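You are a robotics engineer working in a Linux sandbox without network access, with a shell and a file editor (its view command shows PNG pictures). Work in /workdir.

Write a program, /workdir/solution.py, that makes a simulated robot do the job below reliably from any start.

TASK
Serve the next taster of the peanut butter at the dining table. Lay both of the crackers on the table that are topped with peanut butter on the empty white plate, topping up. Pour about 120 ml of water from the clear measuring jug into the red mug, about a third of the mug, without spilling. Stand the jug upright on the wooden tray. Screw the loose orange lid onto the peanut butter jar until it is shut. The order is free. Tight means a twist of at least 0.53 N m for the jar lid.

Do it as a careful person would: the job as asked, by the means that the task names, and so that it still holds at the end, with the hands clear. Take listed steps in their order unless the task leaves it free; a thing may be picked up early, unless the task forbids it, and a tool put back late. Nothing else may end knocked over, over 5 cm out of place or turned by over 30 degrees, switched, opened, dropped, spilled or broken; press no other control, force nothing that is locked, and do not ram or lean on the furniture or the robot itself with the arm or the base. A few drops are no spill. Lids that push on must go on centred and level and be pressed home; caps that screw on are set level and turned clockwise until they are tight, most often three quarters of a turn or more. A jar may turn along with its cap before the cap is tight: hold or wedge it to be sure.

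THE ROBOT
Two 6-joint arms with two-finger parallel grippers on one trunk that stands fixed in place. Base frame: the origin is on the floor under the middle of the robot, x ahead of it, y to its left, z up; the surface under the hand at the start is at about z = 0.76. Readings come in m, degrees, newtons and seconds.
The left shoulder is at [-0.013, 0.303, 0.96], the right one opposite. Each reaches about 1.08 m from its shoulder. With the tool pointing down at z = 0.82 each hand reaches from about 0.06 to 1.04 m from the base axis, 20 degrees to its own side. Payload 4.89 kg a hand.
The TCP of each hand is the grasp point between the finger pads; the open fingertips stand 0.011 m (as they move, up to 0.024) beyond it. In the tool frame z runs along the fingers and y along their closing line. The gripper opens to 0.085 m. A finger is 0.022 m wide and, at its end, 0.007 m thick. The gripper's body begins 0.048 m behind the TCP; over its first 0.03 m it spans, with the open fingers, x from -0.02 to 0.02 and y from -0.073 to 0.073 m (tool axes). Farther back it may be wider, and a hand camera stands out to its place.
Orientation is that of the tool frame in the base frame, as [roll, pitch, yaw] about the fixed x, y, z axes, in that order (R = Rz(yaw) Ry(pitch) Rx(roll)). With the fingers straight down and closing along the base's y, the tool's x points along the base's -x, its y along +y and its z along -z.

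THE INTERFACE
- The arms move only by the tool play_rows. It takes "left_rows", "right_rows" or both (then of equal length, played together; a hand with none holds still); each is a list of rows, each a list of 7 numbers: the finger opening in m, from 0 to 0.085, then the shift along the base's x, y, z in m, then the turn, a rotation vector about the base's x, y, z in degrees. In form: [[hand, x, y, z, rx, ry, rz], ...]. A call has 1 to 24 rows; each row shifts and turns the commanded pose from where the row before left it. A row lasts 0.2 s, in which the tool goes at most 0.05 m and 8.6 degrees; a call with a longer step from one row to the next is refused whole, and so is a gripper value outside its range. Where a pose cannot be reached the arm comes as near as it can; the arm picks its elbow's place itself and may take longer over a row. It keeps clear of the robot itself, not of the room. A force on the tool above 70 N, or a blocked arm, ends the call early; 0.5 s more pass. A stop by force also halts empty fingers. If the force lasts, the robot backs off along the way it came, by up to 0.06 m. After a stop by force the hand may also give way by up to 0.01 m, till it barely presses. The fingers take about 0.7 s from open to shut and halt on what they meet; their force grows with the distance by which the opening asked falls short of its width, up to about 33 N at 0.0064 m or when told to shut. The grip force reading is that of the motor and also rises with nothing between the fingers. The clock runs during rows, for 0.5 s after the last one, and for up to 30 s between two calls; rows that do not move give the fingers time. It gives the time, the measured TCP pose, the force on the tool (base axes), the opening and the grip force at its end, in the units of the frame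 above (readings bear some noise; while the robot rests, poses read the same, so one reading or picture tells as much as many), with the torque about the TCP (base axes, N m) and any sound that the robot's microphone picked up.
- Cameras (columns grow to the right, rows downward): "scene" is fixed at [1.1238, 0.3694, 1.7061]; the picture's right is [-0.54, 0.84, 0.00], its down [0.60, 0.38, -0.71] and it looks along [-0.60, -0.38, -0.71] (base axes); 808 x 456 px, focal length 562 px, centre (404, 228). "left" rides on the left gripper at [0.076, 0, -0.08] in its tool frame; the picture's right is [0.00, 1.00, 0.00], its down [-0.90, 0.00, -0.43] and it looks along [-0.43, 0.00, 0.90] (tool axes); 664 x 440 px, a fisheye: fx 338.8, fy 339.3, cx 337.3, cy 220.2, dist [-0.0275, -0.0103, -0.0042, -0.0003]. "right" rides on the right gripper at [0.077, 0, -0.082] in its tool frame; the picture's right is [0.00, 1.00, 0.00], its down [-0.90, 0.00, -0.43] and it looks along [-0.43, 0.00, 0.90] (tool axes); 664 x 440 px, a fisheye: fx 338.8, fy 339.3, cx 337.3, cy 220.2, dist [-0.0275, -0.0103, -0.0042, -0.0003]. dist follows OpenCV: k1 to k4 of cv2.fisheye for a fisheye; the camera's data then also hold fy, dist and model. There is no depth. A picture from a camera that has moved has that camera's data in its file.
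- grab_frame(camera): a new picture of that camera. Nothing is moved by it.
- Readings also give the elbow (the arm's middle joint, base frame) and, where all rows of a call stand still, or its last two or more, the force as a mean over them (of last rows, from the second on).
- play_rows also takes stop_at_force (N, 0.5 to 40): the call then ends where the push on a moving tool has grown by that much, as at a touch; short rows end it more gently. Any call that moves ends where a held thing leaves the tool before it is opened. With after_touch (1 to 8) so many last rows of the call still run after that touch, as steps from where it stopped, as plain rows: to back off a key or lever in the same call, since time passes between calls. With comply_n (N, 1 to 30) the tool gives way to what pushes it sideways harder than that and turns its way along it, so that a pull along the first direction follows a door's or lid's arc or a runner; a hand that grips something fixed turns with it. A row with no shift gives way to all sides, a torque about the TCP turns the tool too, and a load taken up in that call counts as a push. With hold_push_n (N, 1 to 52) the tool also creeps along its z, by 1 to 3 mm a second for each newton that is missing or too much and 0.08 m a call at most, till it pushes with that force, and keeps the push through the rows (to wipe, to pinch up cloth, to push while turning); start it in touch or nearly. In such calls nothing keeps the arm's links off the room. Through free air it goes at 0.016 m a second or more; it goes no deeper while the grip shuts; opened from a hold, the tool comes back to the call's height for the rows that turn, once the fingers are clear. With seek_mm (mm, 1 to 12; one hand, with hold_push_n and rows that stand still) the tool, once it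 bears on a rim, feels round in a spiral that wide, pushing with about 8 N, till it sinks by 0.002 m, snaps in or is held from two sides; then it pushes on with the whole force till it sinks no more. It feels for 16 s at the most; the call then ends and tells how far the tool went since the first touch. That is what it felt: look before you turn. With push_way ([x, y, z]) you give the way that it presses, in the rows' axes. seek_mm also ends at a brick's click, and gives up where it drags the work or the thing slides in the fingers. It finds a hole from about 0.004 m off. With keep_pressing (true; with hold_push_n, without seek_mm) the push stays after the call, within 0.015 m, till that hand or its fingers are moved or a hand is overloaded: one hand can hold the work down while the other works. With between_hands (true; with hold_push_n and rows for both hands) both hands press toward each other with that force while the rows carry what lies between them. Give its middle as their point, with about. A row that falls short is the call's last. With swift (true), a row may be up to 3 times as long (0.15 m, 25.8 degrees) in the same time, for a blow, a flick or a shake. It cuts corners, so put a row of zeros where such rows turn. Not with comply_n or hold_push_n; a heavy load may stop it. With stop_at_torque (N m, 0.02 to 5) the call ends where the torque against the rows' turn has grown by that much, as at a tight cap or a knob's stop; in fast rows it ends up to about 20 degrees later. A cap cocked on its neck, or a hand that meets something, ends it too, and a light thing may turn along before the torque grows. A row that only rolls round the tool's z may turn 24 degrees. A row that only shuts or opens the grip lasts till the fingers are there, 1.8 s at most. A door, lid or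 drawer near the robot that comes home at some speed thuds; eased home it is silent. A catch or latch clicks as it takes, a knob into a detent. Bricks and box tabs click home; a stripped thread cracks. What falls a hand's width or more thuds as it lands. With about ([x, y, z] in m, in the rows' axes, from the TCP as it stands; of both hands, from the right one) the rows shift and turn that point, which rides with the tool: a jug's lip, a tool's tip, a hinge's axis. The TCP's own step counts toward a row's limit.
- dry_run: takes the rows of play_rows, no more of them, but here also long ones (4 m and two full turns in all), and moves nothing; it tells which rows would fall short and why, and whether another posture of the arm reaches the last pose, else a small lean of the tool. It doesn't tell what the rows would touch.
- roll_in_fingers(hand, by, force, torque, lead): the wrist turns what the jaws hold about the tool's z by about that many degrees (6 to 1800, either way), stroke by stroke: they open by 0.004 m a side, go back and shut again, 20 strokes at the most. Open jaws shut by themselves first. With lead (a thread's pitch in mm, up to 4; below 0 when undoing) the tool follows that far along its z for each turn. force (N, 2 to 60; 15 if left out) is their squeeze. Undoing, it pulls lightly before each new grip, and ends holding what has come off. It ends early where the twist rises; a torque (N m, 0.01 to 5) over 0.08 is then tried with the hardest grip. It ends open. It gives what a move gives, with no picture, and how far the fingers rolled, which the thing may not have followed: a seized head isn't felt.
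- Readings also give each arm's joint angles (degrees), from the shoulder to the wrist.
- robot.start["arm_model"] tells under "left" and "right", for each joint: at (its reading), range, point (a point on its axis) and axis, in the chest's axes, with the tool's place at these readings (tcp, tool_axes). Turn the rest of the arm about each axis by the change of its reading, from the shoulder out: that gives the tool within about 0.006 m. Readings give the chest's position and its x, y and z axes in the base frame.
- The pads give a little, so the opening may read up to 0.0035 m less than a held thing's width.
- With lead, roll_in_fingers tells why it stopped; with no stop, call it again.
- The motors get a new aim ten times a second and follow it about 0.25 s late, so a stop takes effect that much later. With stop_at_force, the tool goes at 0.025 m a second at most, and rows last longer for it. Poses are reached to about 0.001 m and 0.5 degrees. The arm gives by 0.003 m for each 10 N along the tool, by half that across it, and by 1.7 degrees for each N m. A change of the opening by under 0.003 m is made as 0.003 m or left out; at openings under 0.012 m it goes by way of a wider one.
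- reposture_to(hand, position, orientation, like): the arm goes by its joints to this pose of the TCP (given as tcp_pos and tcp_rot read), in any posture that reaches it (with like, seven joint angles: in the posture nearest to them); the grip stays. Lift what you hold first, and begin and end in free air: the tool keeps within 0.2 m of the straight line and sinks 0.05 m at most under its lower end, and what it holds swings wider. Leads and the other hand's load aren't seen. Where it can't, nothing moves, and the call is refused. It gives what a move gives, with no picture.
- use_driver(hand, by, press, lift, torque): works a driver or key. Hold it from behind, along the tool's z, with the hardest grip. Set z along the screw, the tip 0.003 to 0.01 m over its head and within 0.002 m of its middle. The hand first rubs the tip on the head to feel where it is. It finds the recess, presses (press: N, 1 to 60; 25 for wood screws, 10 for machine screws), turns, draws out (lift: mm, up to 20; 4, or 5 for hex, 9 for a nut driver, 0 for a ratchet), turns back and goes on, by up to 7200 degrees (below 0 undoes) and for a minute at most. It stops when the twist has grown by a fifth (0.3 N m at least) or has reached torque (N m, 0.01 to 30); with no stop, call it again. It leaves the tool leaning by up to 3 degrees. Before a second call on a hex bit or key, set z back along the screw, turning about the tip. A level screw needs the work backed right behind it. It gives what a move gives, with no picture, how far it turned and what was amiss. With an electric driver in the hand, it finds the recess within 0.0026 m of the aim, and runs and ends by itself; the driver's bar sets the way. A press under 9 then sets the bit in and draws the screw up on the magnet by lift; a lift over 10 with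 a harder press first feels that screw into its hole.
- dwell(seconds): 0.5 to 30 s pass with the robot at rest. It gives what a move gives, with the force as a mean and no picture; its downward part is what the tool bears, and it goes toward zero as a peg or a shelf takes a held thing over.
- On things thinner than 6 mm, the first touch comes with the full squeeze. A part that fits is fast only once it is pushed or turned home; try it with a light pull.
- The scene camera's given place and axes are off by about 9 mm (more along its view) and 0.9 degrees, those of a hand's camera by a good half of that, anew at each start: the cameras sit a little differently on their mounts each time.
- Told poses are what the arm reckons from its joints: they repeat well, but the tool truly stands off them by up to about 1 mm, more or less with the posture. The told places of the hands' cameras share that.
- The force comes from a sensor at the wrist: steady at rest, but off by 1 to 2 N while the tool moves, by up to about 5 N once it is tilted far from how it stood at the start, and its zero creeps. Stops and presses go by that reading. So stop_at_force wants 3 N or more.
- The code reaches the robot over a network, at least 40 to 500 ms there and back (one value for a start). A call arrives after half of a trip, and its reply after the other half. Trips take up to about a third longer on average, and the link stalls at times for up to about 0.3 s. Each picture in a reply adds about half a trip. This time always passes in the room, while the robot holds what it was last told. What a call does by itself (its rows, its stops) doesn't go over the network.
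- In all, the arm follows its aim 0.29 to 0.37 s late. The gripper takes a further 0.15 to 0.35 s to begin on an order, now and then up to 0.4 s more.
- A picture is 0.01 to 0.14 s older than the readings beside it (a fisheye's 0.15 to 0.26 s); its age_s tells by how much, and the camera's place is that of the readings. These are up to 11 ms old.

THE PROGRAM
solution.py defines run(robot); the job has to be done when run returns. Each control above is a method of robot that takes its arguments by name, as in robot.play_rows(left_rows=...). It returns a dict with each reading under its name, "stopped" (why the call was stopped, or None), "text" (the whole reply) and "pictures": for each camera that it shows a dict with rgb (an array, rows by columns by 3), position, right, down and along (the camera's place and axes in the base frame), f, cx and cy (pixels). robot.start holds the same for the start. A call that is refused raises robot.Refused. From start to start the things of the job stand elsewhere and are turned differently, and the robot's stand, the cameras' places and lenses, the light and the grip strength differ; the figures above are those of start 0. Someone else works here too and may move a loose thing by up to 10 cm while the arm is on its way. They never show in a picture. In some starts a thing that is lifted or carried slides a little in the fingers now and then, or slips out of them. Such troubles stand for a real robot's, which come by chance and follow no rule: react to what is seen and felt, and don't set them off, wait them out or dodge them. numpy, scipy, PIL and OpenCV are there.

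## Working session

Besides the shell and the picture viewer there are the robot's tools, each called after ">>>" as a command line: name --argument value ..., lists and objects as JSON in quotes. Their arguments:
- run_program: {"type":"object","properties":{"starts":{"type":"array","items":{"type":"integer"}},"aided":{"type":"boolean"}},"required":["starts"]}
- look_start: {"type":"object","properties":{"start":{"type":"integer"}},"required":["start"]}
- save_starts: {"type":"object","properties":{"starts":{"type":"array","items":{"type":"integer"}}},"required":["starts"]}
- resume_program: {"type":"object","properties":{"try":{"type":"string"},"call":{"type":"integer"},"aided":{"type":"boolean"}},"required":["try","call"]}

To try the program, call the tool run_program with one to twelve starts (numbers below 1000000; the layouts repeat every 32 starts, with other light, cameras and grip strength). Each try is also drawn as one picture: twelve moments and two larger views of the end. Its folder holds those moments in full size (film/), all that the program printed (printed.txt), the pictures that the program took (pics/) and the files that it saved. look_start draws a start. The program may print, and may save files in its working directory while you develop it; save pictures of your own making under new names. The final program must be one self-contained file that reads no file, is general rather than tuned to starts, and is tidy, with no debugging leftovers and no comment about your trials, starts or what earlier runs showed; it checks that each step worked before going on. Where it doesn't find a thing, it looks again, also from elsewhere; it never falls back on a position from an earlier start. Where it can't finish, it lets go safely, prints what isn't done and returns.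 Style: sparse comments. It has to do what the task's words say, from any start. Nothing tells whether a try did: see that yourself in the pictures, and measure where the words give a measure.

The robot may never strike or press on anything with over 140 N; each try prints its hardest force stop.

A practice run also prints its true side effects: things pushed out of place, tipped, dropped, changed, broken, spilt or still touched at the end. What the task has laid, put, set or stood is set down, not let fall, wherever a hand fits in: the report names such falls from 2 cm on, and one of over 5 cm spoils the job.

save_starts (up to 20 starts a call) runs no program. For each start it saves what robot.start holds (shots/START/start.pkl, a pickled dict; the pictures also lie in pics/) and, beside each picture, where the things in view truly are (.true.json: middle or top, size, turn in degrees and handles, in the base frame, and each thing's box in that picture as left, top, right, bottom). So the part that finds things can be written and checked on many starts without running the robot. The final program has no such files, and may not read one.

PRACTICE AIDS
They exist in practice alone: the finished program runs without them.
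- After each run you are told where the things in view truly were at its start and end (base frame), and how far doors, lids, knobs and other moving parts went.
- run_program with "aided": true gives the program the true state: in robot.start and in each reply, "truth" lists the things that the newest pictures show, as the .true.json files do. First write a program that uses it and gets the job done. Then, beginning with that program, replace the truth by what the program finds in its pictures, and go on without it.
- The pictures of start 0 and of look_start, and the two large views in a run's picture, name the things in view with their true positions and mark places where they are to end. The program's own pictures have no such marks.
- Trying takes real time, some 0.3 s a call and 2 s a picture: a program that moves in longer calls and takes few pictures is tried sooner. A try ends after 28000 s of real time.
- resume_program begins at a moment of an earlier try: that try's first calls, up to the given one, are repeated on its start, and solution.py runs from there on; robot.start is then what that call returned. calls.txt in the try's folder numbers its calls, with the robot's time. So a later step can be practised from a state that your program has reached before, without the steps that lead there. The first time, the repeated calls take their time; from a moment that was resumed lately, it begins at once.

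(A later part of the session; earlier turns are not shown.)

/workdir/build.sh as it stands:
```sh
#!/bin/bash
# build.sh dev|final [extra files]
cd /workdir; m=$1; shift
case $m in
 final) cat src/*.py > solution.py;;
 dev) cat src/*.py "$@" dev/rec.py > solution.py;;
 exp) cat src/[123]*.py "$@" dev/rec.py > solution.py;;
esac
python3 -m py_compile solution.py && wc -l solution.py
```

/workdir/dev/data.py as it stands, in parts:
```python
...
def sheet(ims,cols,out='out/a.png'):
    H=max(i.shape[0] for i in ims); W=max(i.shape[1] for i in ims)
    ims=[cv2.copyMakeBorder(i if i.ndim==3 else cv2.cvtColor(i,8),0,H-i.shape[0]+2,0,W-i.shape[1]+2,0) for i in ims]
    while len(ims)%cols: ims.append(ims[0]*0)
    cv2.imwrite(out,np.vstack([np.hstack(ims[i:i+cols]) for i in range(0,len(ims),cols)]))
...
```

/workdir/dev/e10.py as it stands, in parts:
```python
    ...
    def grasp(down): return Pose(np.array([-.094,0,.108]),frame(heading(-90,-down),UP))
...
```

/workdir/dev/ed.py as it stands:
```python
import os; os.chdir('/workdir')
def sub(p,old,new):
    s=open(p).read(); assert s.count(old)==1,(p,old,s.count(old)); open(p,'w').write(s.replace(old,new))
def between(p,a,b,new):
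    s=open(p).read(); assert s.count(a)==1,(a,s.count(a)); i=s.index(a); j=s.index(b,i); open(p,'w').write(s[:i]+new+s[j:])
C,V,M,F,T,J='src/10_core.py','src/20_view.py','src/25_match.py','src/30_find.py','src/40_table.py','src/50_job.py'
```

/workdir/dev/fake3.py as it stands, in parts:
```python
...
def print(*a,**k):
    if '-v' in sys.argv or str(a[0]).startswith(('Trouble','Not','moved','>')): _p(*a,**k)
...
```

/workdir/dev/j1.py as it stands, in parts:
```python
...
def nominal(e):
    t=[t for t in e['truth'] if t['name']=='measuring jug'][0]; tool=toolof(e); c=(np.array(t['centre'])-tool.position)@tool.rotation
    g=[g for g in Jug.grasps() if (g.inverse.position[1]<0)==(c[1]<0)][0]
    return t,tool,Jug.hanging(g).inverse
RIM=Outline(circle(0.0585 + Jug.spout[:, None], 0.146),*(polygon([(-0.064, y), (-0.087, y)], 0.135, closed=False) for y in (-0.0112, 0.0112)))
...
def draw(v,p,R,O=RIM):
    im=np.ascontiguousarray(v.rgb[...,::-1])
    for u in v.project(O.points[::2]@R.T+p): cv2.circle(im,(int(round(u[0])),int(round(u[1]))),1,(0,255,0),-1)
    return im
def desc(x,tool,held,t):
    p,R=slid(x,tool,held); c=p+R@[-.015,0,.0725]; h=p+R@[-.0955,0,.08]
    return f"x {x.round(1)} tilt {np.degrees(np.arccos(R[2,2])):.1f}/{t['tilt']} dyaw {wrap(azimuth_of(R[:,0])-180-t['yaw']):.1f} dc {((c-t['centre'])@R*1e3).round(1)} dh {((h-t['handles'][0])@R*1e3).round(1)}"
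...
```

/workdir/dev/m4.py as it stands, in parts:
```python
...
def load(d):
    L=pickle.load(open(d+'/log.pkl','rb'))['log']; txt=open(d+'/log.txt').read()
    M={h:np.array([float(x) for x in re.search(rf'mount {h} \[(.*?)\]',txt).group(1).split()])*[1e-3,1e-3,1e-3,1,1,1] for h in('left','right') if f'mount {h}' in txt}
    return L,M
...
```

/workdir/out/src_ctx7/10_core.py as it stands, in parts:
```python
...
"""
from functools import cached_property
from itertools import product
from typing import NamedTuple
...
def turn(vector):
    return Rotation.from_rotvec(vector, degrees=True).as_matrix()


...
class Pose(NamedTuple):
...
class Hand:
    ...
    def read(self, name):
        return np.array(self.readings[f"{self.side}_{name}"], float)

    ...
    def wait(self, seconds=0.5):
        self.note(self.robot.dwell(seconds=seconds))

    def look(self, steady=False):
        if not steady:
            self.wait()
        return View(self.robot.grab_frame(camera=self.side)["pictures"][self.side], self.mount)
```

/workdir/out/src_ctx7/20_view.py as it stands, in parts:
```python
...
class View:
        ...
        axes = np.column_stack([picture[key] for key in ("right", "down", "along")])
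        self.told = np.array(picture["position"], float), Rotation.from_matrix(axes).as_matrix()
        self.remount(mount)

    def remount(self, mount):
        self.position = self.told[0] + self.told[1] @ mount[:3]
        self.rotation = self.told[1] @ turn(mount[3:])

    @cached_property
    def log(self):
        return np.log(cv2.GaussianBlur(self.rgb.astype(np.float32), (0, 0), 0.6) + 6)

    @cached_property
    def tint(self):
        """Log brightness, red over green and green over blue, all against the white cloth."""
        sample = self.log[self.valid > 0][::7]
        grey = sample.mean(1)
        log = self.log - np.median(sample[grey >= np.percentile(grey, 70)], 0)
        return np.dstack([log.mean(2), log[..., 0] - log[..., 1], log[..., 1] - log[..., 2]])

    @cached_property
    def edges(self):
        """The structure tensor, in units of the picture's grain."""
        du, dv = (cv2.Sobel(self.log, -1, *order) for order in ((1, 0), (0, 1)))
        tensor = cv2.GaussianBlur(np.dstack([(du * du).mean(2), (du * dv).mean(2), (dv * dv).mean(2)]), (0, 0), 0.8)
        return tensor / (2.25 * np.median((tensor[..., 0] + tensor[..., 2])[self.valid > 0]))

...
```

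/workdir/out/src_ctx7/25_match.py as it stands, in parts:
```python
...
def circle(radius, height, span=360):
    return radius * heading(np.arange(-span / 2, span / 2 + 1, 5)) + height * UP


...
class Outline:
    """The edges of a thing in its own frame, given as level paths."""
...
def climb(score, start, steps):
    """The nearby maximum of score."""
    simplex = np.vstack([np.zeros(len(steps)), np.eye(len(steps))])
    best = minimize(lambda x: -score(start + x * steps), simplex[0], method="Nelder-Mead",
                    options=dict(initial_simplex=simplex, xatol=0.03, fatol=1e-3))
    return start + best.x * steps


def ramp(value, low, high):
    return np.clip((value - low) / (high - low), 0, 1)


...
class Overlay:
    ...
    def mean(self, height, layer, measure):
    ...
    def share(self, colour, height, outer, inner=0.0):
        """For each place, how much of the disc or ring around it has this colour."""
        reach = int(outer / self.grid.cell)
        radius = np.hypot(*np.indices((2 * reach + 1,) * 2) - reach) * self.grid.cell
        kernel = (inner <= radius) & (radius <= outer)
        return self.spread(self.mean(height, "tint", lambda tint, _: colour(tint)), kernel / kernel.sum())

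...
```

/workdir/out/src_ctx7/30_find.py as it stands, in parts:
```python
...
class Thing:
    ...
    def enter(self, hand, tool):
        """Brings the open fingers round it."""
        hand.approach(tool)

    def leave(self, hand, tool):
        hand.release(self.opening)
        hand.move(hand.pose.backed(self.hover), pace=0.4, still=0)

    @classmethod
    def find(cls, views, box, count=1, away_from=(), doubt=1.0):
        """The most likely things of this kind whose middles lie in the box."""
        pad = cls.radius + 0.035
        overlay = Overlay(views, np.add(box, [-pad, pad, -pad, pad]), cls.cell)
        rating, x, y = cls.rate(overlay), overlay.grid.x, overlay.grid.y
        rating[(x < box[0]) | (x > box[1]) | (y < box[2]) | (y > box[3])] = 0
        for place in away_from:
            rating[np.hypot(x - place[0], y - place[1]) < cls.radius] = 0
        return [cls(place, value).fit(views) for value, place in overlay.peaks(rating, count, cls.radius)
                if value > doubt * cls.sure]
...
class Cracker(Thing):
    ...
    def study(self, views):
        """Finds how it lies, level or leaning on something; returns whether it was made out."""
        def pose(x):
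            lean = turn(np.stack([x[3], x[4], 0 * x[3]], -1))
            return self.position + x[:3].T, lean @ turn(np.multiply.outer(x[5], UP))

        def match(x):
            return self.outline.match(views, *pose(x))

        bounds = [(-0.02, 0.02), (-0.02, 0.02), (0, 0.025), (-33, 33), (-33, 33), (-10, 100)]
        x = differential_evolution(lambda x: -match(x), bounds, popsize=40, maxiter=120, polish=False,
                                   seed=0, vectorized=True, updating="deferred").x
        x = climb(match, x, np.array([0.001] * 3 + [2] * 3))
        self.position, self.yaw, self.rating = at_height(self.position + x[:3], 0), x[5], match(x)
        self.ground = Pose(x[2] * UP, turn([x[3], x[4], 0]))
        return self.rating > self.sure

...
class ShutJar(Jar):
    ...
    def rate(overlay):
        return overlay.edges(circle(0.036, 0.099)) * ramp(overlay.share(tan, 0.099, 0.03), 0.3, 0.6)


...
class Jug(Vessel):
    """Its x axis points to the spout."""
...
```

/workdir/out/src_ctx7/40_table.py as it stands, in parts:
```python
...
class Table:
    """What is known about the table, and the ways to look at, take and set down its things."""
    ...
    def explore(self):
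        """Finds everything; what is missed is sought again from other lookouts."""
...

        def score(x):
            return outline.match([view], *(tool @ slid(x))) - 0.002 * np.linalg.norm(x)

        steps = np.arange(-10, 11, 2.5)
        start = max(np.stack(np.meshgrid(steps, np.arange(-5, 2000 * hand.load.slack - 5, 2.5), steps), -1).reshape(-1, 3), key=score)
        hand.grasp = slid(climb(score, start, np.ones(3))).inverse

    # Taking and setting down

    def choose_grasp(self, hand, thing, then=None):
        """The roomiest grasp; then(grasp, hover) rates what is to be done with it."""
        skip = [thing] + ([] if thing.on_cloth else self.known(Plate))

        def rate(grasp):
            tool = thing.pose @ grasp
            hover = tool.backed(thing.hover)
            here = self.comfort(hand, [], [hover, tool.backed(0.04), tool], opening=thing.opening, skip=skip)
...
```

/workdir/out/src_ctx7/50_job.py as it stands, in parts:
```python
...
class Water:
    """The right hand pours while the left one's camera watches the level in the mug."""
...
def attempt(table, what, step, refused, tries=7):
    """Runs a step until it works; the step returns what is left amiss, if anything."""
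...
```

```bash
cd /workdir && cat > /tmp/e.py <<'E'
exec(open('/workdir/dev/ed.py').read())
sub(V,'''    @cached_property
    def valid(self):''','''    @cached_property
    def soft(self):
        """This view with its edges evened out and blurred, so that a near miss still matches."""
        view = copy(self)
        view.edges = cv2.GaussianBlur(self.edges / (self.edges[..., :1] + self.edges[..., 2:] + 1), (0, 0), 2.5)
        return view

    @cached_property
    def valid(self):''')
sub(C,'from functools import cached_property\n','from copy import copy\nfrom functools import cached_property\n')
sub(M,'''def ramp(value''','''def summit(score, bounds, crowd=25, rounds=50):
    """The maximum within bounds of a score that takes many arguments at once, as columns."""
    return differential_evolution(lambda x: -score(x), bounds, popsize=crowd, maxiter=rounds, tol=0, polish=False,
                                  seed=0, vectorized=True, updating="deferred").x


def ramp(value''')
sub(F,'''        x = differential_evolution(lambda x: -match(x), bounds, popsize=40, maxiter=120, polish=False,
                                   seed=0, vectorized=True, updating="deferred").x
        x = climb(match, x, np.array([0.001] * 3 + [2] * 3))
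''','''        x = climb(match, summit(match, bounds, 40, 120), np.array([0.001] * 3 + [2] * 3))
''')
sub(F,'''ramp(overlay.share(tan, 0.099, 0.03), 0.3, 0.6)''','''ramp(overlay.share(tan, 0.099, 0.035, 0.028), 0.15, 0.4)''')
sub(T,'''    # Taking and setting down
''','''    def slide(self, hand, views):
        """The grasp that the views show, after the load may have slid and turned between the pads."""
        thing, tool, held = hand.load, hand.pose, hand.grasp.inverse
        views, play = [view.soft for view in views], np.array(thing.play)

        def slid(x):
            R = turn(x[2:].T)
            return Pose(np.stack([x[0], 0 * x[0], x[1]], -1) + R @ held.position, R @ held.rotation)

        def score(x):
            position, rotation = slid(x)
            match = thing.held.match(views, tool.position + position @ tool.rotation.T, tool.rotation @ rotation)
            return match - 0.02 * np.linalg.norm(x.T / play, axis=-1)

        return slid(summit(score, np.outer(play, [-1, 1]))).inverse

    # Taking and setting down
''')
sub(F,'''    @classmethod
    def rate(cls, overlay):
        water =''','''    held, play = outline, (0.01, 0.014, 6, 16, 14)

    @classmethod
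    def rate(cls, overlay):
        water =''')
E
python3 /tmp/e.py; cat > dev/w2.py <<'E'


_tip=Water.tip
def tip(self,tilt):
    _tip(self,tilt)
    self.hand.wait(); self.hand.robot._tag='pair'; self.eye.look(steady=True); self.hand.look(steady=True); self.hand.robot._tag=''
Water.tip=tip
_sd=Table.set_down
def set_down(self,hand,pose,rim=0.0):
    if rim:
        hand.wait(); hand.robot._tag='pair'; self.left.look(steady=True); hand.look(steady=True); hand.robot._tag=''
    _sd(self,hand,pose,rim)
Table.set_down=set_down
def run(robot):
    table = Table(robot)
    table.explore()
    attempt(table,'water',Water(table).do,robot.Refused)
E
./build.sh dev dev/w2.py
```

```text
1947 solution.py
```

>>> run_program --starts '[3,5,9,20]' --aided true

```text
start 3: the program ran to its end; ended at 281 s after 183 calls; force stops 0; side effects: none; picture: runs/027_start3/film.png
truly, at the start (base frame, m): topped cracker middle [0.499, -0.4, 0.762], turned 133.0 degrees; snack plate middle [0.62, -0.08, 0.77], turned 180.0 degrees; topped cracker middle [0.523, -0.484, 0.762], turned -170.0 degrees; measuring jug middle [0.372, -0.156, 0.832], turned -98.0 degrees; mug middle [0.323, 0.181, 0.807], turned 131.0 degrees; wooden tray middle [0.349, 0.417, 0.791], turned -177.0 degrees; peanut butter jar middle [0.639, -0.548, 0.808], turned -63.0 degrees; mini pumpkin middle [0.39, -0.728, 0.957], turned -160.0 degrees; frozen button middle [0.443, -0.674, 0.837], slid to -0.0 (shut 0.0, open 0.002); peanut butter dollop middle [0.524, -0.484, 0.768]; pine cone middle [0.629, -0.709, 0.943], turned -160.0 degrees; peanut butter dollop middle [0.498, -0.399, 0.769]; pepper shaker cap middle [0.603, -0.682, 0.864], turned 180.0 degrees; reheat button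 middle [0.443, -0.674, 0.813], slid to -0.0 (shut 0.0, open 0.002); browning dial middle [0.371, -0.656, 0.809], turned to 100.0 degrees (shut 0.0, open 250.0); cancel button middle [0.443, -0.674, 0.789], slid to -0.0 (shut 0.0, open 0.002)
truly, at the end (base frame, m): topped cracker middle [0.499, -0.4, 0.762], turned 133.0 degrees; snack plate middle [0.62, -0.08, 0.77], turned 180.0 degrees; topped cracker middle [0.523, -0.484, 0.762], turned -170.0 degrees; measuring jug middle [0.314, 0.417, 0.841], turned -121.0 degrees; mug middle [0.323, 0.181, 0.807], turned 131.0 degrees; wooden tray middle [0.349, 0.417, 0.791], turned -177.0 degrees; peanut butter jar middle [0.639, -0.548, 0.808], turned -63.0 degrees; mug middle [0.685, 0.255, 0.807], turned 150.0 degrees; dip dish middle [0.74, 0.39, 0.775], turned 180.0 degrees
truly, parts that move: frozen button slides from 0 (shut) to 2 (open) mm: -0 at the start, -0 to -0 on the way, -0 at the end; reheat button slides from 0 (shut) to 2 (open) mm: -0 at the start, -0 to -0 on the way, -0 at the end; browning dial turns from 0 (shut) to 250 (open) degrees: 100 at the start, 100 to 100 on the way, 100 at the end; cancel button slides from 0 (shut) to 2 (open) mm: -0 at the start, -0 to -0 on the way, -0 at the end; brew button slides from 0 (shut) to 2 (open) mm: -0 at the start, -0 to -0 on the way, -0 at the end; coffee maker lid turns from 0 (shut) to 100 (open) degrees: -0 at the start, -0 to -0 on the way, -0 at the end
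163 served 113.5793

start 5: the program ran to its end; ended at 265 s after 183 calls; force stops 0; side effects: none; picture: runs/027_start5/film.png
truly, at the start (base frame, m): topped cracker middle [0.611, -0.46, 0.762], turned -159.0 degrees; snack plate middle [0.67, -0.03, 0.77], turned 180.0 degrees; topped cracker middle [0.589, -0.37, 0.762], turned -165.0 degrees; measuring jug middle [0.413, -0.218, 0.832], turned 101.0 degrees; mug middle [0.377, 0.124, 0.807], turned -15.0 degrees; wooden tray middle [0.451, 0.334, 0.791], turned -6.0 degrees; peanut butter jar middle [0.887, -0.197, 0.808], turned 35.0 degrees; pine cone middle [0.679, -0.659, 0.943], turned -160.0 degrees; brew button middle [0.87, -0.612, 1.02], slid to -0.0 (shut 0.0, open 0.002); pepper shaker cap middle [0.653, -0.632, 0.864], turned 180.0 degrees; salt shaker cap middle [0.713, -0.632, 0.864], turned 180.0 degrees; stop button middle [0.896, -0.611, 1.002], slid to -0.0 (shut 0.0, open 0.002); painted pumpkin middle [0.642, -0.768, 0.983], turned 180.0 degrees; mini pumpkin middle [0.44, -0.678, 0.957], turned -160.0 degrees; vinegar cruet cap middle [0.655, -0.692, 0.864], turned 180.0 degrees; strong button middle [0.914, -0.613, 1.002], slid to -0.0 (shut 0.0, open 0.002)
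truly, at the end (base frame, m): topped cracker middle [0.611, -0.46, 0.762], turned -159.0 degrees; snack plate middle [0.67, -0.03, 0.77], turned 180.0 degrees; topped cracker middle [0.589, -0.37, 0.762], turned -165.0 degrees; measuring jug middle [0.445, 0.329, 0.841], turned 15.0 degrees; mug middle [0.377, 0.124, 0.807], turned -15.0 degrees; wooden tray middle [0.451, 0.334, 0.791], turned -6.0 degrees; peanut butter jar middle [0.887, -0.197, 0.808], turned 35.0 degrees; mug middle [0.735, 0.305, 0.807], turned 150.0 degrees; dip dish middle [0.79, 0.44, 0.775], turned 180.0 degrees; teaspoon middle [0.755, 0.135, 0.767], turned -85.0 degrees; teaspoon middle [0.812, 0.14, 0.767], turned -92.0 degrees; coffee tin lid middle [0.96, 0.39, 0.831], turned -110.0 degrees; coffee tin middle [0.96, 0.39, 0.796], turned -110.0 degrees; boxed cracker middle [0.891, 0.556, 0.783], turned -176.0 degrees
truly, parts that move: brew button slides from 0 (shut) to 2 (open) mm: -0 at the start, -0 to -0 on the way, -0 at the end; stop button slides from 0 (shut) to 2 (open) mm: -0 at the start, -0 to -0 on the way, -0 at the end; strong button slides from 0 (shut) to 2 (open) mm: -0 at the start, -0 to -0 on the way, -0 at the end; coffee maker lid turns from 0 (shut) to 100 (open) degrees: -0 at the start, -0 to -0 on the way, -0 at the end; frozen button slides from 0 (shut) to 2 (open) mm: -0 at the start, -0 to -0 on the way, -0 at the end; browning dial turns from 0 (shut) to 250 (open) degrees: 100 at the start, 100 to 100 on the way, 100 at the end; cancel button slides from 0 (shut) to 2 (open) mm: -0 at the start, -0 to -0 on the way, -0 at the end; reheat button slides from 0 (shut) to 2 (open) mm: -0 at the start, -0 to -0 on the way, -0 at the end
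164 served 113.5793

start 9: the program ran to its end; ended at 274 s after 191 calls; force stops 0; side effects: none; picture: runs/027_start9/film.png
truly, at the start (base frame, m): topped cracker middle [0.567, -0.583, 0.762], turned -22.0 degrees; snack plate middle [0.62, -0.13, 0.77], turned -180.0 degrees; topped cracker middle [0.494, -0.319, 0.762], turned 168.0 degrees; measuring jug middle [0.281, -0.103, 0.832], turned 148.0 degrees; mug middle [0.26, 0.081, 0.807], turned -57.0 degrees; wooden tray middle [0.363, 0.343, 0.791], turned 171.0 degrees; peanut butter jar middle [0.742, -0.431, 0.808], turned 73.0 degrees; pine cone middle [0.629, -0.759, 0.943], turned -160.0 degrees; brew button middle [0.82, -0.712, 1.02], slid to -0.0 (shut 0.0, open 0.002); pepper shaker cap middle [0.603, -0.732, 0.864], turned -180.0 degrees; mini pumpkin middle [0.39, -0.778, 0.957], turned -160.0 degrees; salt shaker cap middle [0.663, -0.732, 0.864], turned -180.0 degrees; peanut butter dollop middle [0.568, -0.583, 0.769]; peanut butter dollop middle [0.494, -0.32, 0.768]
truly, at the end (base frame, m): topped cracker middle [0.567, -0.583, 0.762], turned -22.0 degrees; snack plate middle [0.62, -0.13, 0.77], turned -180.0 degrees; topped cracker middle [0.494, -0.319, 0.762], turned 168.0 degrees; measuring jug middle [0.354, 0.338, 0.841], turned 16.0 degrees; mug middle [0.26, 0.081, 0.807], turned -57.0 degrees; wooden tray middle [0.363, 0.343, 0.791], turned 171.0 degrees; peanut butter jar middle [0.742, -0.431, 0.808], turned 73.0 degrees; mug middle [0.685, 0.205, 0.807], turned 150.0 degrees; dip dish middle [0.74, 0.34, 0.775], turned -180.0 degrees; teaspoon middle [0.705, 0.035, 0.767], turned -85.0 degrees; boxed cracker middle [0.841, 0.456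, 0.783], turned -176.0 degrees; teaspoon middle [0.762, 0.04, 0.767], turned -92.0 degrees
truly, parts that move: brew button slides from 0 (shut) to 2 (open) mm: -0 at the start, -0 to -0 on the way, -0 at the end; stop button slides from 0 (shut) to 2 (open) mm: -0 at the start, -0 to -0 on the way, -0 at the end; strong button slides from 0 (shut) to 2 (open) mm: -0 at the start, -0 to -0 on the way, -0 at the end
171 served 110.0625

start 20: the program ran to its end; ended at 286 s after 195 calls; force stops 0; side effects: none; picture: runs/027_start20/film.png
truly, at the start (base frame, m): topped cracker middle [0.621, -0.497, 0.762], turned 18.0 degrees; snack plate middle [0.67, -0.08, 0.77], turned -180.0 degrees; topped cracker middle [0.538, -0.43, 0.762], turned 63.0 degrees; measuring jug middle [0.39, -0.29, 0.832], turned 84.0 degrees; mug middle [0.311, -0.008, 0.807], turned 143.0 degrees; wooden tray middle [0.41, 0.339, 0.791], turned 127.0 degrees; peanut butter jar middle [0.751, -0.46, 0.808], turned 32.0 degrees; mini pumpkin middle [0.44, -0.728, 0.957], turned -160.0 degrees; silk flower bunch middle [0.424, -0.855, 1.049], turned 180.0 degrees; frozen button middle [0.493, -0.674, 0.837], slid to -0.0 (shut 0.0, open 0.002); pine cone middle [0.679, -0.709, 0.943], turned -160.0 degrees; reheat button middle [0.493, -0.674, 0.813], slid to -0.0 (shut 0.0, open 0.002); pepper shaker cap middle [0.653, -0.682, 0.864], turned -180.0 degrees; browning dial middle [0.421, -0.656, 0.809], turned to 100.0 degrees (shut 0.0, open 250.0); vase middle [0.43, -0.849, 0.976], turned 180.0 degrees; toaster lever middle [0.442, -0.777, 0.865], slid to -0.0 (shut 0.0, open 0.06)
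truly, at the end (base frame, m): topped cracker middle [0.621, -0.497, 0.762], turned 18.0 degrees; snack plate middle [0.67, -0.08, 0.77], turned -180.0 degrees; topped cracker middle [0.538, -0.43, 0.762], turned 63.0 degrees; measuring jug middle [0.402, 0.334, 0.841], turned 31.0 degrees; mug middle [0.311, -0.008, 0.807], turned 143.0 degrees; wooden tray middle [0.41, 0.339, 0.791], turned 127.0 degrees; peanut butter jar middle [0.751, -0.46, 0.808], turned 32.0 degrees; mug middle [0.735, 0.255, 0.807], turned 150.0 degrees; dip dish middle [0.79, 0.39, 0.775], turned -180.0 degrees; teaspoon middle [0.755, 0.085, 0.767], turned -85.0 degrees; teaspoon middle [0.812, 0.09, 0.767], turned -92.0 degrees
truly, parts that move: frozen button slides from 0 (shut) to 2 (open) mm: -0 at the start, -0 to -0 on the way, -0 at the end; reheat button slides from 0 (shut) to 2 (open) mm: -0 at the start, -0 to -0 on the way, -0 at the end; browning dial turns from 0 (shut) to 250 (open) degrees: 100 at the start, 100 to 100 on the way, 100 at the end; toaster lever slides from 0 (shut) to 60 (open) mm: -0 at the start, -0 to -0 on the way, -0 at the end; brew button slides from 0 (shut) to 2 (open) mm: -0 at the start, -0 to -0 on the way, -0 at the end; cancel button slides from 0 (shut) to 2 (open) mm: -0 at the start, -0 to -0 on the way, -0 at the end
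175 served 118.872
```

```bash
cd /workdir && cat > dev/j3.py <<'E'
exec(open('/workdir/dev/j1.py').read().split("if 'j1'")[0])
def pairs(pat):
    for d in sorted(glob.glob(pat)):
        L,M=load(d); P=[e for e in L if e['tag']=='pair' and 'pic' in e]
        for k,(a,b) in enumerate(zip(P[::2],P[1::2])): yield d,k,len(P)//2,b,[view(a,M),view(b,M)]
def fit2(views,tool,held,O,reg=.02,pop=25,it=50,s=2.5):
    sv=[soft(v,s) for v in views]
    f=lambda x:O.match(sv,*slid(x,tool,held))-reg*np.linalg.norm((x.T/B).T,axis=0)
    x=summit(f,list(zip(-B,B)),pop,it); return x,f(x),f(x*0)
if 'j3' in sys.argv[0]:
  ims=[]
  for d,k,n,e,V in pairs('runs/027_start*'):
    if k not in(0,1,5,10,n-4,n-3,n-2,n-1): continue
    t,tool,held=nominal(e); x,a,b=fit2(V,tool,held,RIM); p,R=slid(x,tool,held); p0,R0=slid(x*0,tool,held)
    print(d[-7:],k,f'{a:.2f} {b:.2f}',desc(x,tool,held,t),'lip',((p+R@Jug.lip-p0-R0@Jug.lip)@R0*1e3).round(1))
    if k in(0,n-1) and not d.endswith('20'): ims+=[lab(draw(v,p,R),d[-7:]+f' {k}') for v in V]
  sheet(ims,4)
E
python3 dev/j3.py
```

```text
start20 0 0.28 0.25 x [ 0.8  1.6  1.4 -0.5  0.2] tilt 40.5/41 dyaw -0.5 dc [ 0.  -0.2 -0.7] dh [-0.5  0.9 -1.2] lip [-0.5  1.6  2. ]
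start20 1 0.30 0.25 x [ 0.6  4.2  1.8  1.9 -0.3] tilt 50.6/51 dyaw 0.7 dc [-0.4 -2.8 -2.9] dh [ 0.1 -2.8 -2.2] lip [-0.3  2.3  0. ]
start20 5 0.27 0.21 x [ 1.2  1.8  1.3  0.6 -0.1] tilt 56.5/56 dyaw -0.3 dc [-0.6 -1.  -1.7] dh [-0.5 -0.2 -1. ] lip [-0.3  1.9  1.5]
start20 10 0.25 0.20 x [ 1.   2.9  1.7  0.7 -0. ] tilt 58.5/59 dyaw 0.6 dc [ 0.3 -1.8 -1.8] dh [-0.1 -1.7 -1.4] lip [-0.5  2.   1.5]
start20 15 0.26 0.20 x [1.  1.8 1.2 0.1 0.1] tilt 60.3/60 dyaw -0.8 dc [-0.4 -0.3 -1.5] dh [ 0.1  0.5 -1.4] lip [-0.4  1.2  1.9]
start20 16 0.32 0.28 x [ 0.8  3.2  1.1  1.1 -0.6] tilt 46.6/46 dyaw -0.2 dc [ 0.1 -2.2 -3. ] dh [-0.8 -1.6 -1.6] lip [ 0.1  0.9 -1. ]
start20 17 0.32 0.24 x [ 0.1  3.1 -0.8  0.7  0.1] tilt 0.5/1 dyaw -2.0 dc [ 0.5 -4.5 -2.6] dh [ 0.2 -0.8 -2.2] lip [ 0.1 -4.9 -1.4]
start20 18 0.28 0.27 x [ 0.2  1.3  0.6 -0.1  0.1] tilt 0.6/1 dyaw -0.8 dc [ 0.4 -0.3 -1.7] dh [ 0.1  0.4 -1. ] lip [-0.2  0.2  0.6]
_start3 0 0.34 0.28 x [-0.6 -2.6  0.7 -4.2 -0.6] tilt 40.5/41 dyaw -2.1 dc [ 0.1  1.6 -1.6] dh [ 0.5  3.3 -2.6] lip [-0.3  2.3  1.2]
_start3 1 0.33 0.26 x [-0.4 -3.4  1.6 -3.5 -0.4] tilt 51.2/51 dyaw -1.4 dc [ 0.3  1.8 -1.8] dh [-0.4  3.  -1.9] lip [-0.   3.4  0.2]
_start3 5 0.31 0.26 x [-0.4 -4.   2.2 -3.6 -0.7] tilt 57.3/57 dyaw -1.2 dc [-0.3  2.1 -1.7] dh [-0.1  2.7 -1.9] lip [-0.1  4.8  0.4]
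_start3 10 0.31 0.26 x [-0.5 -2.   1.7 -3.5 -0.6] tilt 58.7/58 dyaw -2.1 dc [-0.   3.6 -2.8] dh [-0.3  3.9 -2. ] lip [-0.1  5.4  0.1]
_start3 14 0.30 0.26 x [-2.6  3.4  0.6  3.4  0.3] tilt 60.8/60 dyaw -4.2 dc [ 0.4  9.8 -8.2] dh [ 0.2 11.1 -7. ] lip [ 0.5  1.8 -5.1]
_start3 15 0.33 0.25 x [-1.2 -3.8  2.1 -4.  -1.7] tilt 45.6/46 dyaw -0.8 dc [ 0.   1.1 -1.5] dh [ 0.3  1.5 -1.6] lip [-0.8  5.9  2.5]
_start3 16 0.34 0.21 x [-0.1  3.8  0.5 -3.2  0. ] tilt 3.2/5 dyaw -2.0 dc [ 0.4  6.7 -3.7] dh [ 0.9 10.1 -3.7] lip [ 0.2  6.6 -1.9]
_start3 17 0.28 0.20 x [-2.3 -6.   2.3 -5.2 -1.7] tilt 5.6/5 dyaw 0.4 dc [ 0.4 -0.3 -1.8] dh [ 0.3 -0.2 -2.5] lip [-0.7  4.5  1.8]
_start5 0 0.27 0.25 x [-1.1  0.3  1.8 -0.2  0.8] tilt 40.0/41 dyaw -0.3 dc [ 0.8  0.3 -1.6] dh [ 0.9  0.1 -2.2] lip [-1.   4.   2.9]
_start5 1 0.25 0.23 x [-2.1  1.9  2.2  0.   1.3] tilt 49.7/51 dyaw 0.6 dc [ 2.1  0.4 -2.4] dh [ 1.3 -0.5 -4.6] lip [-1.5  3.7  3.3]
_start5 5 0.24 0.23 x [-3.3  2.   1.7  0.8  1.5] tilt 55.2/57 dyaw -0.4 dc [ 1.5 -0.8 -3.3] dh [ 1.  -1.1 -5.1] lip [-1.4  3.   2. ]
_start5 10 0.25 0.22 x [-2.6  1.3  1.8  0.7  1.4] tilt 57.5/59 dyaw 0.3 dc [ 1.3 -0.  -3. ] dh [ 1.7 -0.3 -4.5] lip [-1.3  3.8  2.6]
_start5 15 0.24 0.21 x [-3.   0.3  2.  -1.4  2.3] tilt 57.9/60 dyaw -0.6 dc [ 1.9  2.  -1.3] dh [ 2.   1.7 -4.6] lip [-2.   3.   5.3]
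_start5 16 0.28 0.25 x [-1.2  0.5  1.8 -0.6  1.1] tilt 45.1/46 dyaw 0.5 dc [ 1.   0.8 -2.4] dh [ 1.4  0.6 -3. ] lip [-1.2  3.5  3.5]
_start5 17 0.32 0.30 x [-0.7  0.4 -0.2 -1.1  0.7] tilt 1.1/0 dyaw -2.4 dc [ 0.2 -2.  -2.6] dh [-0.1  0.3 -3. ] lip [-0.4 -2.1  1.1]
_start5 18 0.31 0.30 x [ 0.2 -0.6  0.5 -0.  -0.2] tilt 0.2/0 dyaw -1.3 dc [-0.1 -0.6 -2.2] dh [-0.3  0.7 -1.7] lip [-0.   1.9  0.3]
_start9 0 0.31 0.29 x [-1.   2.3  0.7 -0.1 -0.3] tilt 40.7/40 dyaw -1.1 dc [-0.1 -2.  -2.8] dh [-0.3 -0.9 -2.7] lip [ 0.1  0.4 -1.8]
_start9 1 0.29 0.28 x [-0.9  0.7  0.7 -1.5  0.5] tilt 50.7/51 dyaw -1.1 dc [ 0.2  0.1 -2.3] dh [ 0.1  1.1 -2.6] lip [-0.5  0.3  1. ]
_start9 5 0.29 0.26 x [-0.7  1.5  1.3 -1.4  0.6] tilt 56.2/56 dyaw -0.6 dc [ 0.5  0.1 -2. ] dh [ 0.1  0.1 -2.5] lip [-0.7  1.   1.8]
_start9 10 0.27 0.25 x [-0.5  1.1  0.8 -1.   0.2] tilt 58.9/59 dyaw -1.3 dc [ 0.4 -0.7 -2.5] dh [ 0.2  1.  -1.4] lip [-0.3  0.5  0.6]
_start9 15 0.27 0.24 x [-0.6  1.6  1.2 -1.2  0.3] tilt 60.0/60 dyaw -0.7 dc [ 0.3  0.1 -2.1] dh [-0.   0.3 -1.8] lip [-0.5  1.1  1. ]
_start9 16 0.31 0.29 x [-0.7  0.8  0.8 -1.7  0.7] tilt 45.4/46 dyaw -1.1 dc [ 0.7  0.4 -1.5] dh [ 0.1  1.3 -1.2] lip [-0.7  0.   2. ]
_start9 17 0.33 0.28 x [-1.1  2.6  0.6 -0.9  0.5] tilt 1.1/2 dyaw -1.5 dc [ 0.3 -2.7 -2.9] dh [-0.3 -0.5 -2.3] lip [-0.4 -1.4  0.1]
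_start9 18 0.33 0.31 x [-0.6  1.1  0.3 -1.2  0.1] tilt 0.9/1 dyaw -1.6 dc [ 0.  -0.5 -1.8] dh [-0.2  1.2 -0.9] lip [-0.1 -0.9 -0.3]
```

View /workdir/out/a.png

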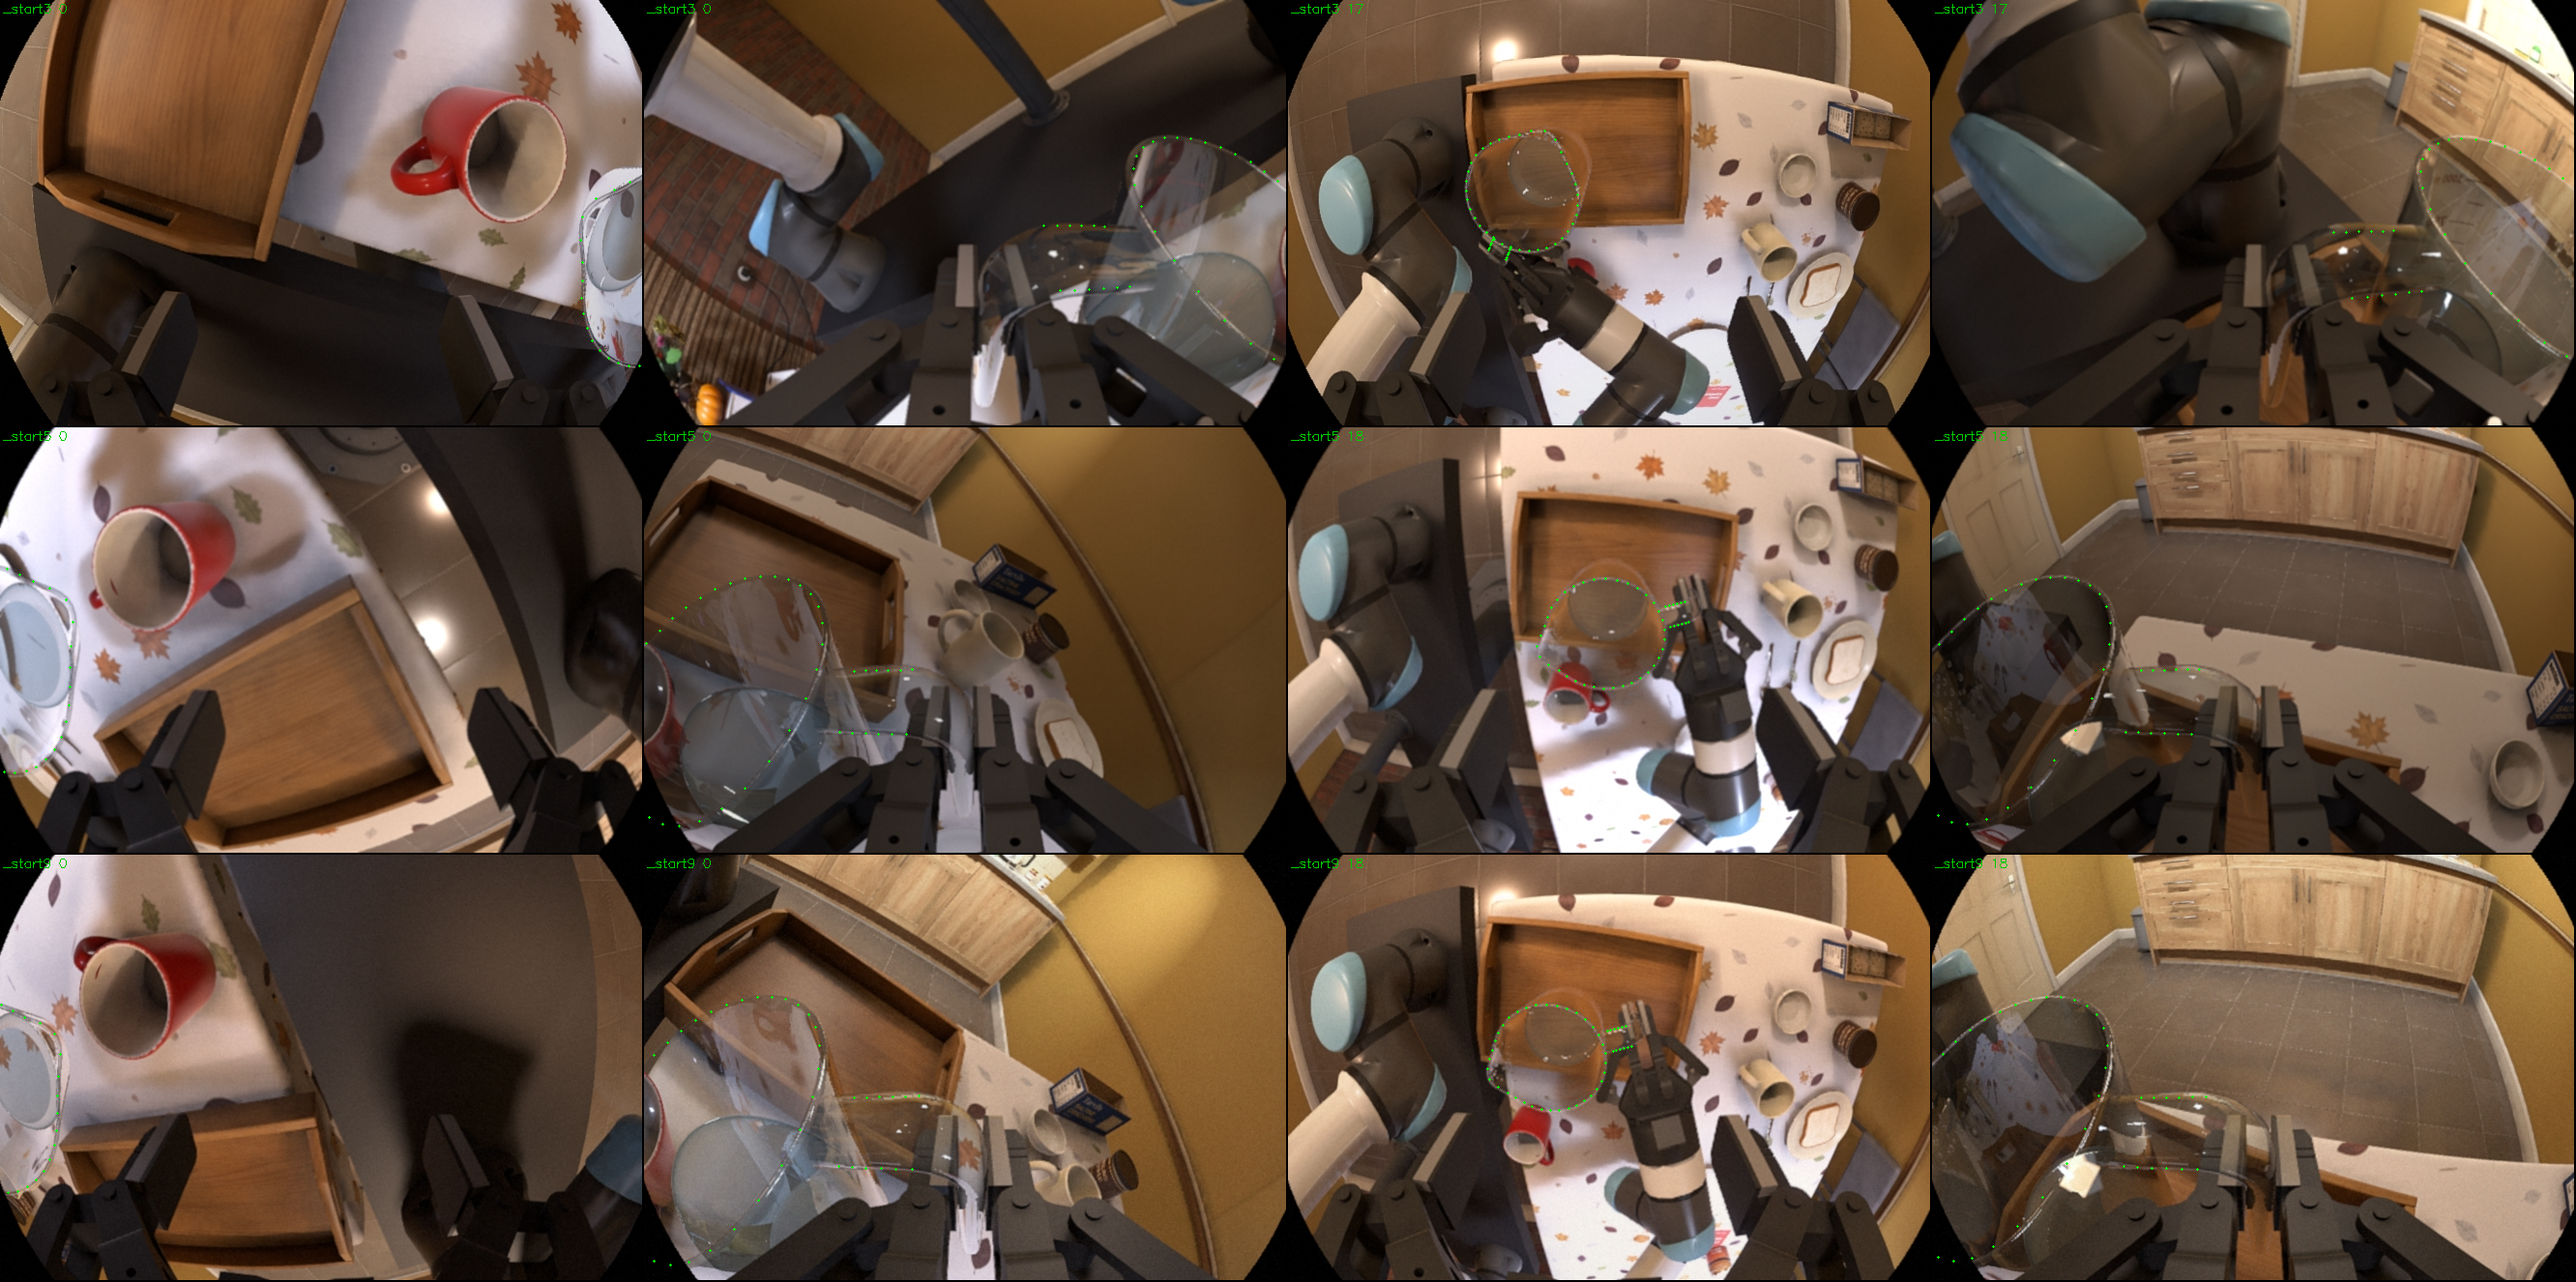

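```bash
cd /workdir && cat > dev/j4.py <<'E'
exec(open('/workdir/dev/j3.py').read().split("if 'j3'")[0])
D=[(d,k,n,e,[soft(v,2.5) for v in V]) for d,k,n,e,V in pairs('runs/027_start*') if k in(0,1,6,12,n-3,n-1)]
def mk(p):
    r,z,sp,dip,hy,hz,bx,bz=p
    s=np.exp(-(np.arange(-180,181,5)/17)**2)[:,None]
    a=np.radians(np.linspace(0,75,8))
    H=[np.vstack([[(x,y,hz) for x in np.linspace(-.064,bx+.002,10)],np.c_[bx-bz*np.sin(a),0*a+y,hz-bz*(1-np.cos(a))]]) for y in(-hy,hy)]
    return Outline(circle(r+sp*s,z+dip*s),*H)
p=np.array([.0585,.146,.012,0,.0112,.135,-.085,.014])
X=[]
for d,k,n,e,V in D:
    t,tool,held=nominal(e); X.append(np.array([-.5,-3.5,1.2,-4,-.6])*(d.endswith('t3')))
for it in range(3):
    def S(p): O=mk(p); return np.mean([O.match(V,*slid(x,*nominal(e)[1:])) for (d,k,n,e,V),x in zip(D,X)])
    print(S(p)); p=climb(S,p,np.ones(8)*.0008); print(p*1e3,S(p))
    O=mk(p); X=[climb(lambda x:O.match(V,*slid(x,*nominal(e)[1:]))-.004*np.linalg.norm(x-x0),x0,np.ones(5)*.5) for (d,k,n,e,V),x0 in zip(D,X)]
for (d,k,n,e,V),x in zip(D,X): t,tool,held=nominal(e); print(d[-7:],k,desc(x,tool,held,t))
E
time python3 dev/j4.py
```

```text
0.2576774642969381
[ 58.7042 145.8124  10.2328   0.6338  11.0202 136.3005 -82.2881  13.4232] 0.2708921971943494
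0.2947686955643117
[ 58.7314 145.7572  10.0265   1.0737  11.2542 136.4107 -82.1828  13.51  ] 0.2958425303317182
0.2965201870843021
[ 58.7314 145.7572  10.0265   1.0737  11.2542 136.4107 -82.1828  13.51  ] 0.2965201870843021
start20 0 x [ 0.8  0.3  0.8 -0.7  0.2] tilt 40.6/41 dyaw -1.3 dc [-0.   0.3 -0.4] dh [-0.6  2.2 -0.8]
start20 1 x [0.4 0.8 0.9 0.1 0.4] tilt 50.3/51 dyaw -0.9 dc [-0.2  0.  -1.3] dh [ 0.3  1.2 -1.1]
start20 6 x [1.  0.4 0.8 0.1 0.3] tilt 56.8/57 dyaw -1.7 dc [ 0.5  0.6 -0.8] dh [ 0.2  1.9 -0.4]
start20 12 x [0.9 0.4 0.7 0.2 0.3] tilt 59.1/59 dyaw -1.8 dc [-0.4 -0.2 -1.1] dh [ 0.2  1.7 -0.3]
start20 16 x [ 0.3  0.9  0.5 -0.2  0.1] tilt 46.1/46 dyaw -1.3 dc [ 0.4 -0.1 -2. ] dh [-0.6  1.3 -1.3]
start20 18 x [ 0.3  0.6  0.1 -0.1  0.1] tilt 0.5/1 dyaw -1.2 dc [ 0.3 -0.3 -1.6] dh [ 0.   1.  -0.7]
_start3 0 x [-1.1 -4.1  1.8 -3.2 -0.7] tilt 40.8/41 dyaw -0.8 dc [-0.  2. -2.] dh [ 0.4  2.1 -2.7]
_start3 1 x [-0.6 -5.5  2.7 -3.3 -0.6] tilt 51.4/51 dyaw 0.4 dc [ 0.1  1.5 -1.7] dh [-0.5  1.1 -1.5]
_start3 6 x [-0.8 -4.4  2.9 -3.1 -1. ] tilt 57.8/58 dyaw 1.0 dc [-0.3  3.3 -2.1] dh [-0.1  2.  -1.7]
_start3 12 x [-1.2 -4.   2.9 -2.9 -1.4] tilt 58.9/59 dyaw 1.0 dc [ 0.8  3.3 -2.7] dh [ 0.1  2.3 -2.3]
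_start3 15 x [-1.1 -4.1  2.6 -3.5 -1.4] tilt 46.0/46 dyaw -0.2 dc [-0.2  1.8 -2. ] dh [ 0.1  1.5 -1.5]
_start3 17 x [-1.8 -5.   2.2 -4.3 -1.2] tilt 4.6/5 dyaw 0.2 dc [ 0.2  1.  -2.3] dh [ 0.2  1.2 -2.4]
_start5 0 x [-0.7 -0.6  0.7  0.4  0.3] tilt 40.9/41 dyaw -1.4 dc [ 0.4 -0.6 -2.1] dh [ 0.5  0.5 -1.5]
_start5 1 x [-0.4 -0.2  1.   0.6  0.3] tilt 51.1/51 dyaw -0.7 dc [ 1.4  0.3 -2. ] dh [ 0.7  0.7 -2.2]
_start5 6 x [-0.2 -0.7  0.8  0.5  0.2] tilt 57.1/57 dyaw -0.7 dc [ 1.1 -0.  -2.1] dh [ 0.8  0.9 -1.4]
_start5 12 x [-0.4 -0.5  1.   0.3  0.3] tilt 58.7/59 dyaw -0.5 dc [ 0.3  0.4 -1.8] dh [ 0.8  0.7 -1.5]
_start5 16 x [-0.4 -0.6  0.7  0.4  0.4] tilt 46.1/46 dyaw -0.6 dc [ 0.5 -0.1 -2.7] dh [ 1.   0.9 -1.9]
_start5 18 x [-0.1 -0.3  0.7  0.2 -0.1] tilt 0.2/0 dyaw -1.2 dc [-0.  -0.7 -2.3] dh [-0.2  0.4 -2. ]
_start9 0 x [-0.6  0.9  0.2 -0.4 -0.3] tilt 40.9/40 dyaw -1.7 dc [-0.3 -1.2 -2.2] dh [-0.5  0.5 -1.9]
_start9 1 x [-0.3  0.2  0.3 -0.4  0. ] tilt 51.2/51 dyaw -1.6 dc [-0.1 -0.7 -2.4] dh [-0.2  0.9 -1.8]
_start9 6 x [-0.2  0.2  0.4 -0.2 -0.1] tilt 57.7/57 dyaw -1.6 dc [-0.4 -1.1 -1.9] dh [-0.3  0.6 -1.6]
_start9 12 x [-0.7  0.5  0.4 -0.4  0.1] tilt 59.7/59 dyaw -2.1 dc [-0.1 -0.8 -2.6] dh [ 0.1  0.5 -1.7]
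_start9 16 x [-0.1  0.4  0.2 -0.4  0.2] tilt 46.2/46 dyaw -1.7 dc [ 0.2 -0.8 -1.9] dh [-0.2  0.9 -0.6]
_start9 18 x [-0.8  1.4  0.4 -0.6  0.1] tilt 0.4/1 dyaw -1.5 dc [ 0.  -1.  -2.2] dh [-0.2  0.7 -1.2]
real	0m12.904s
user	0m12.361s
sys	0m0.514s
```

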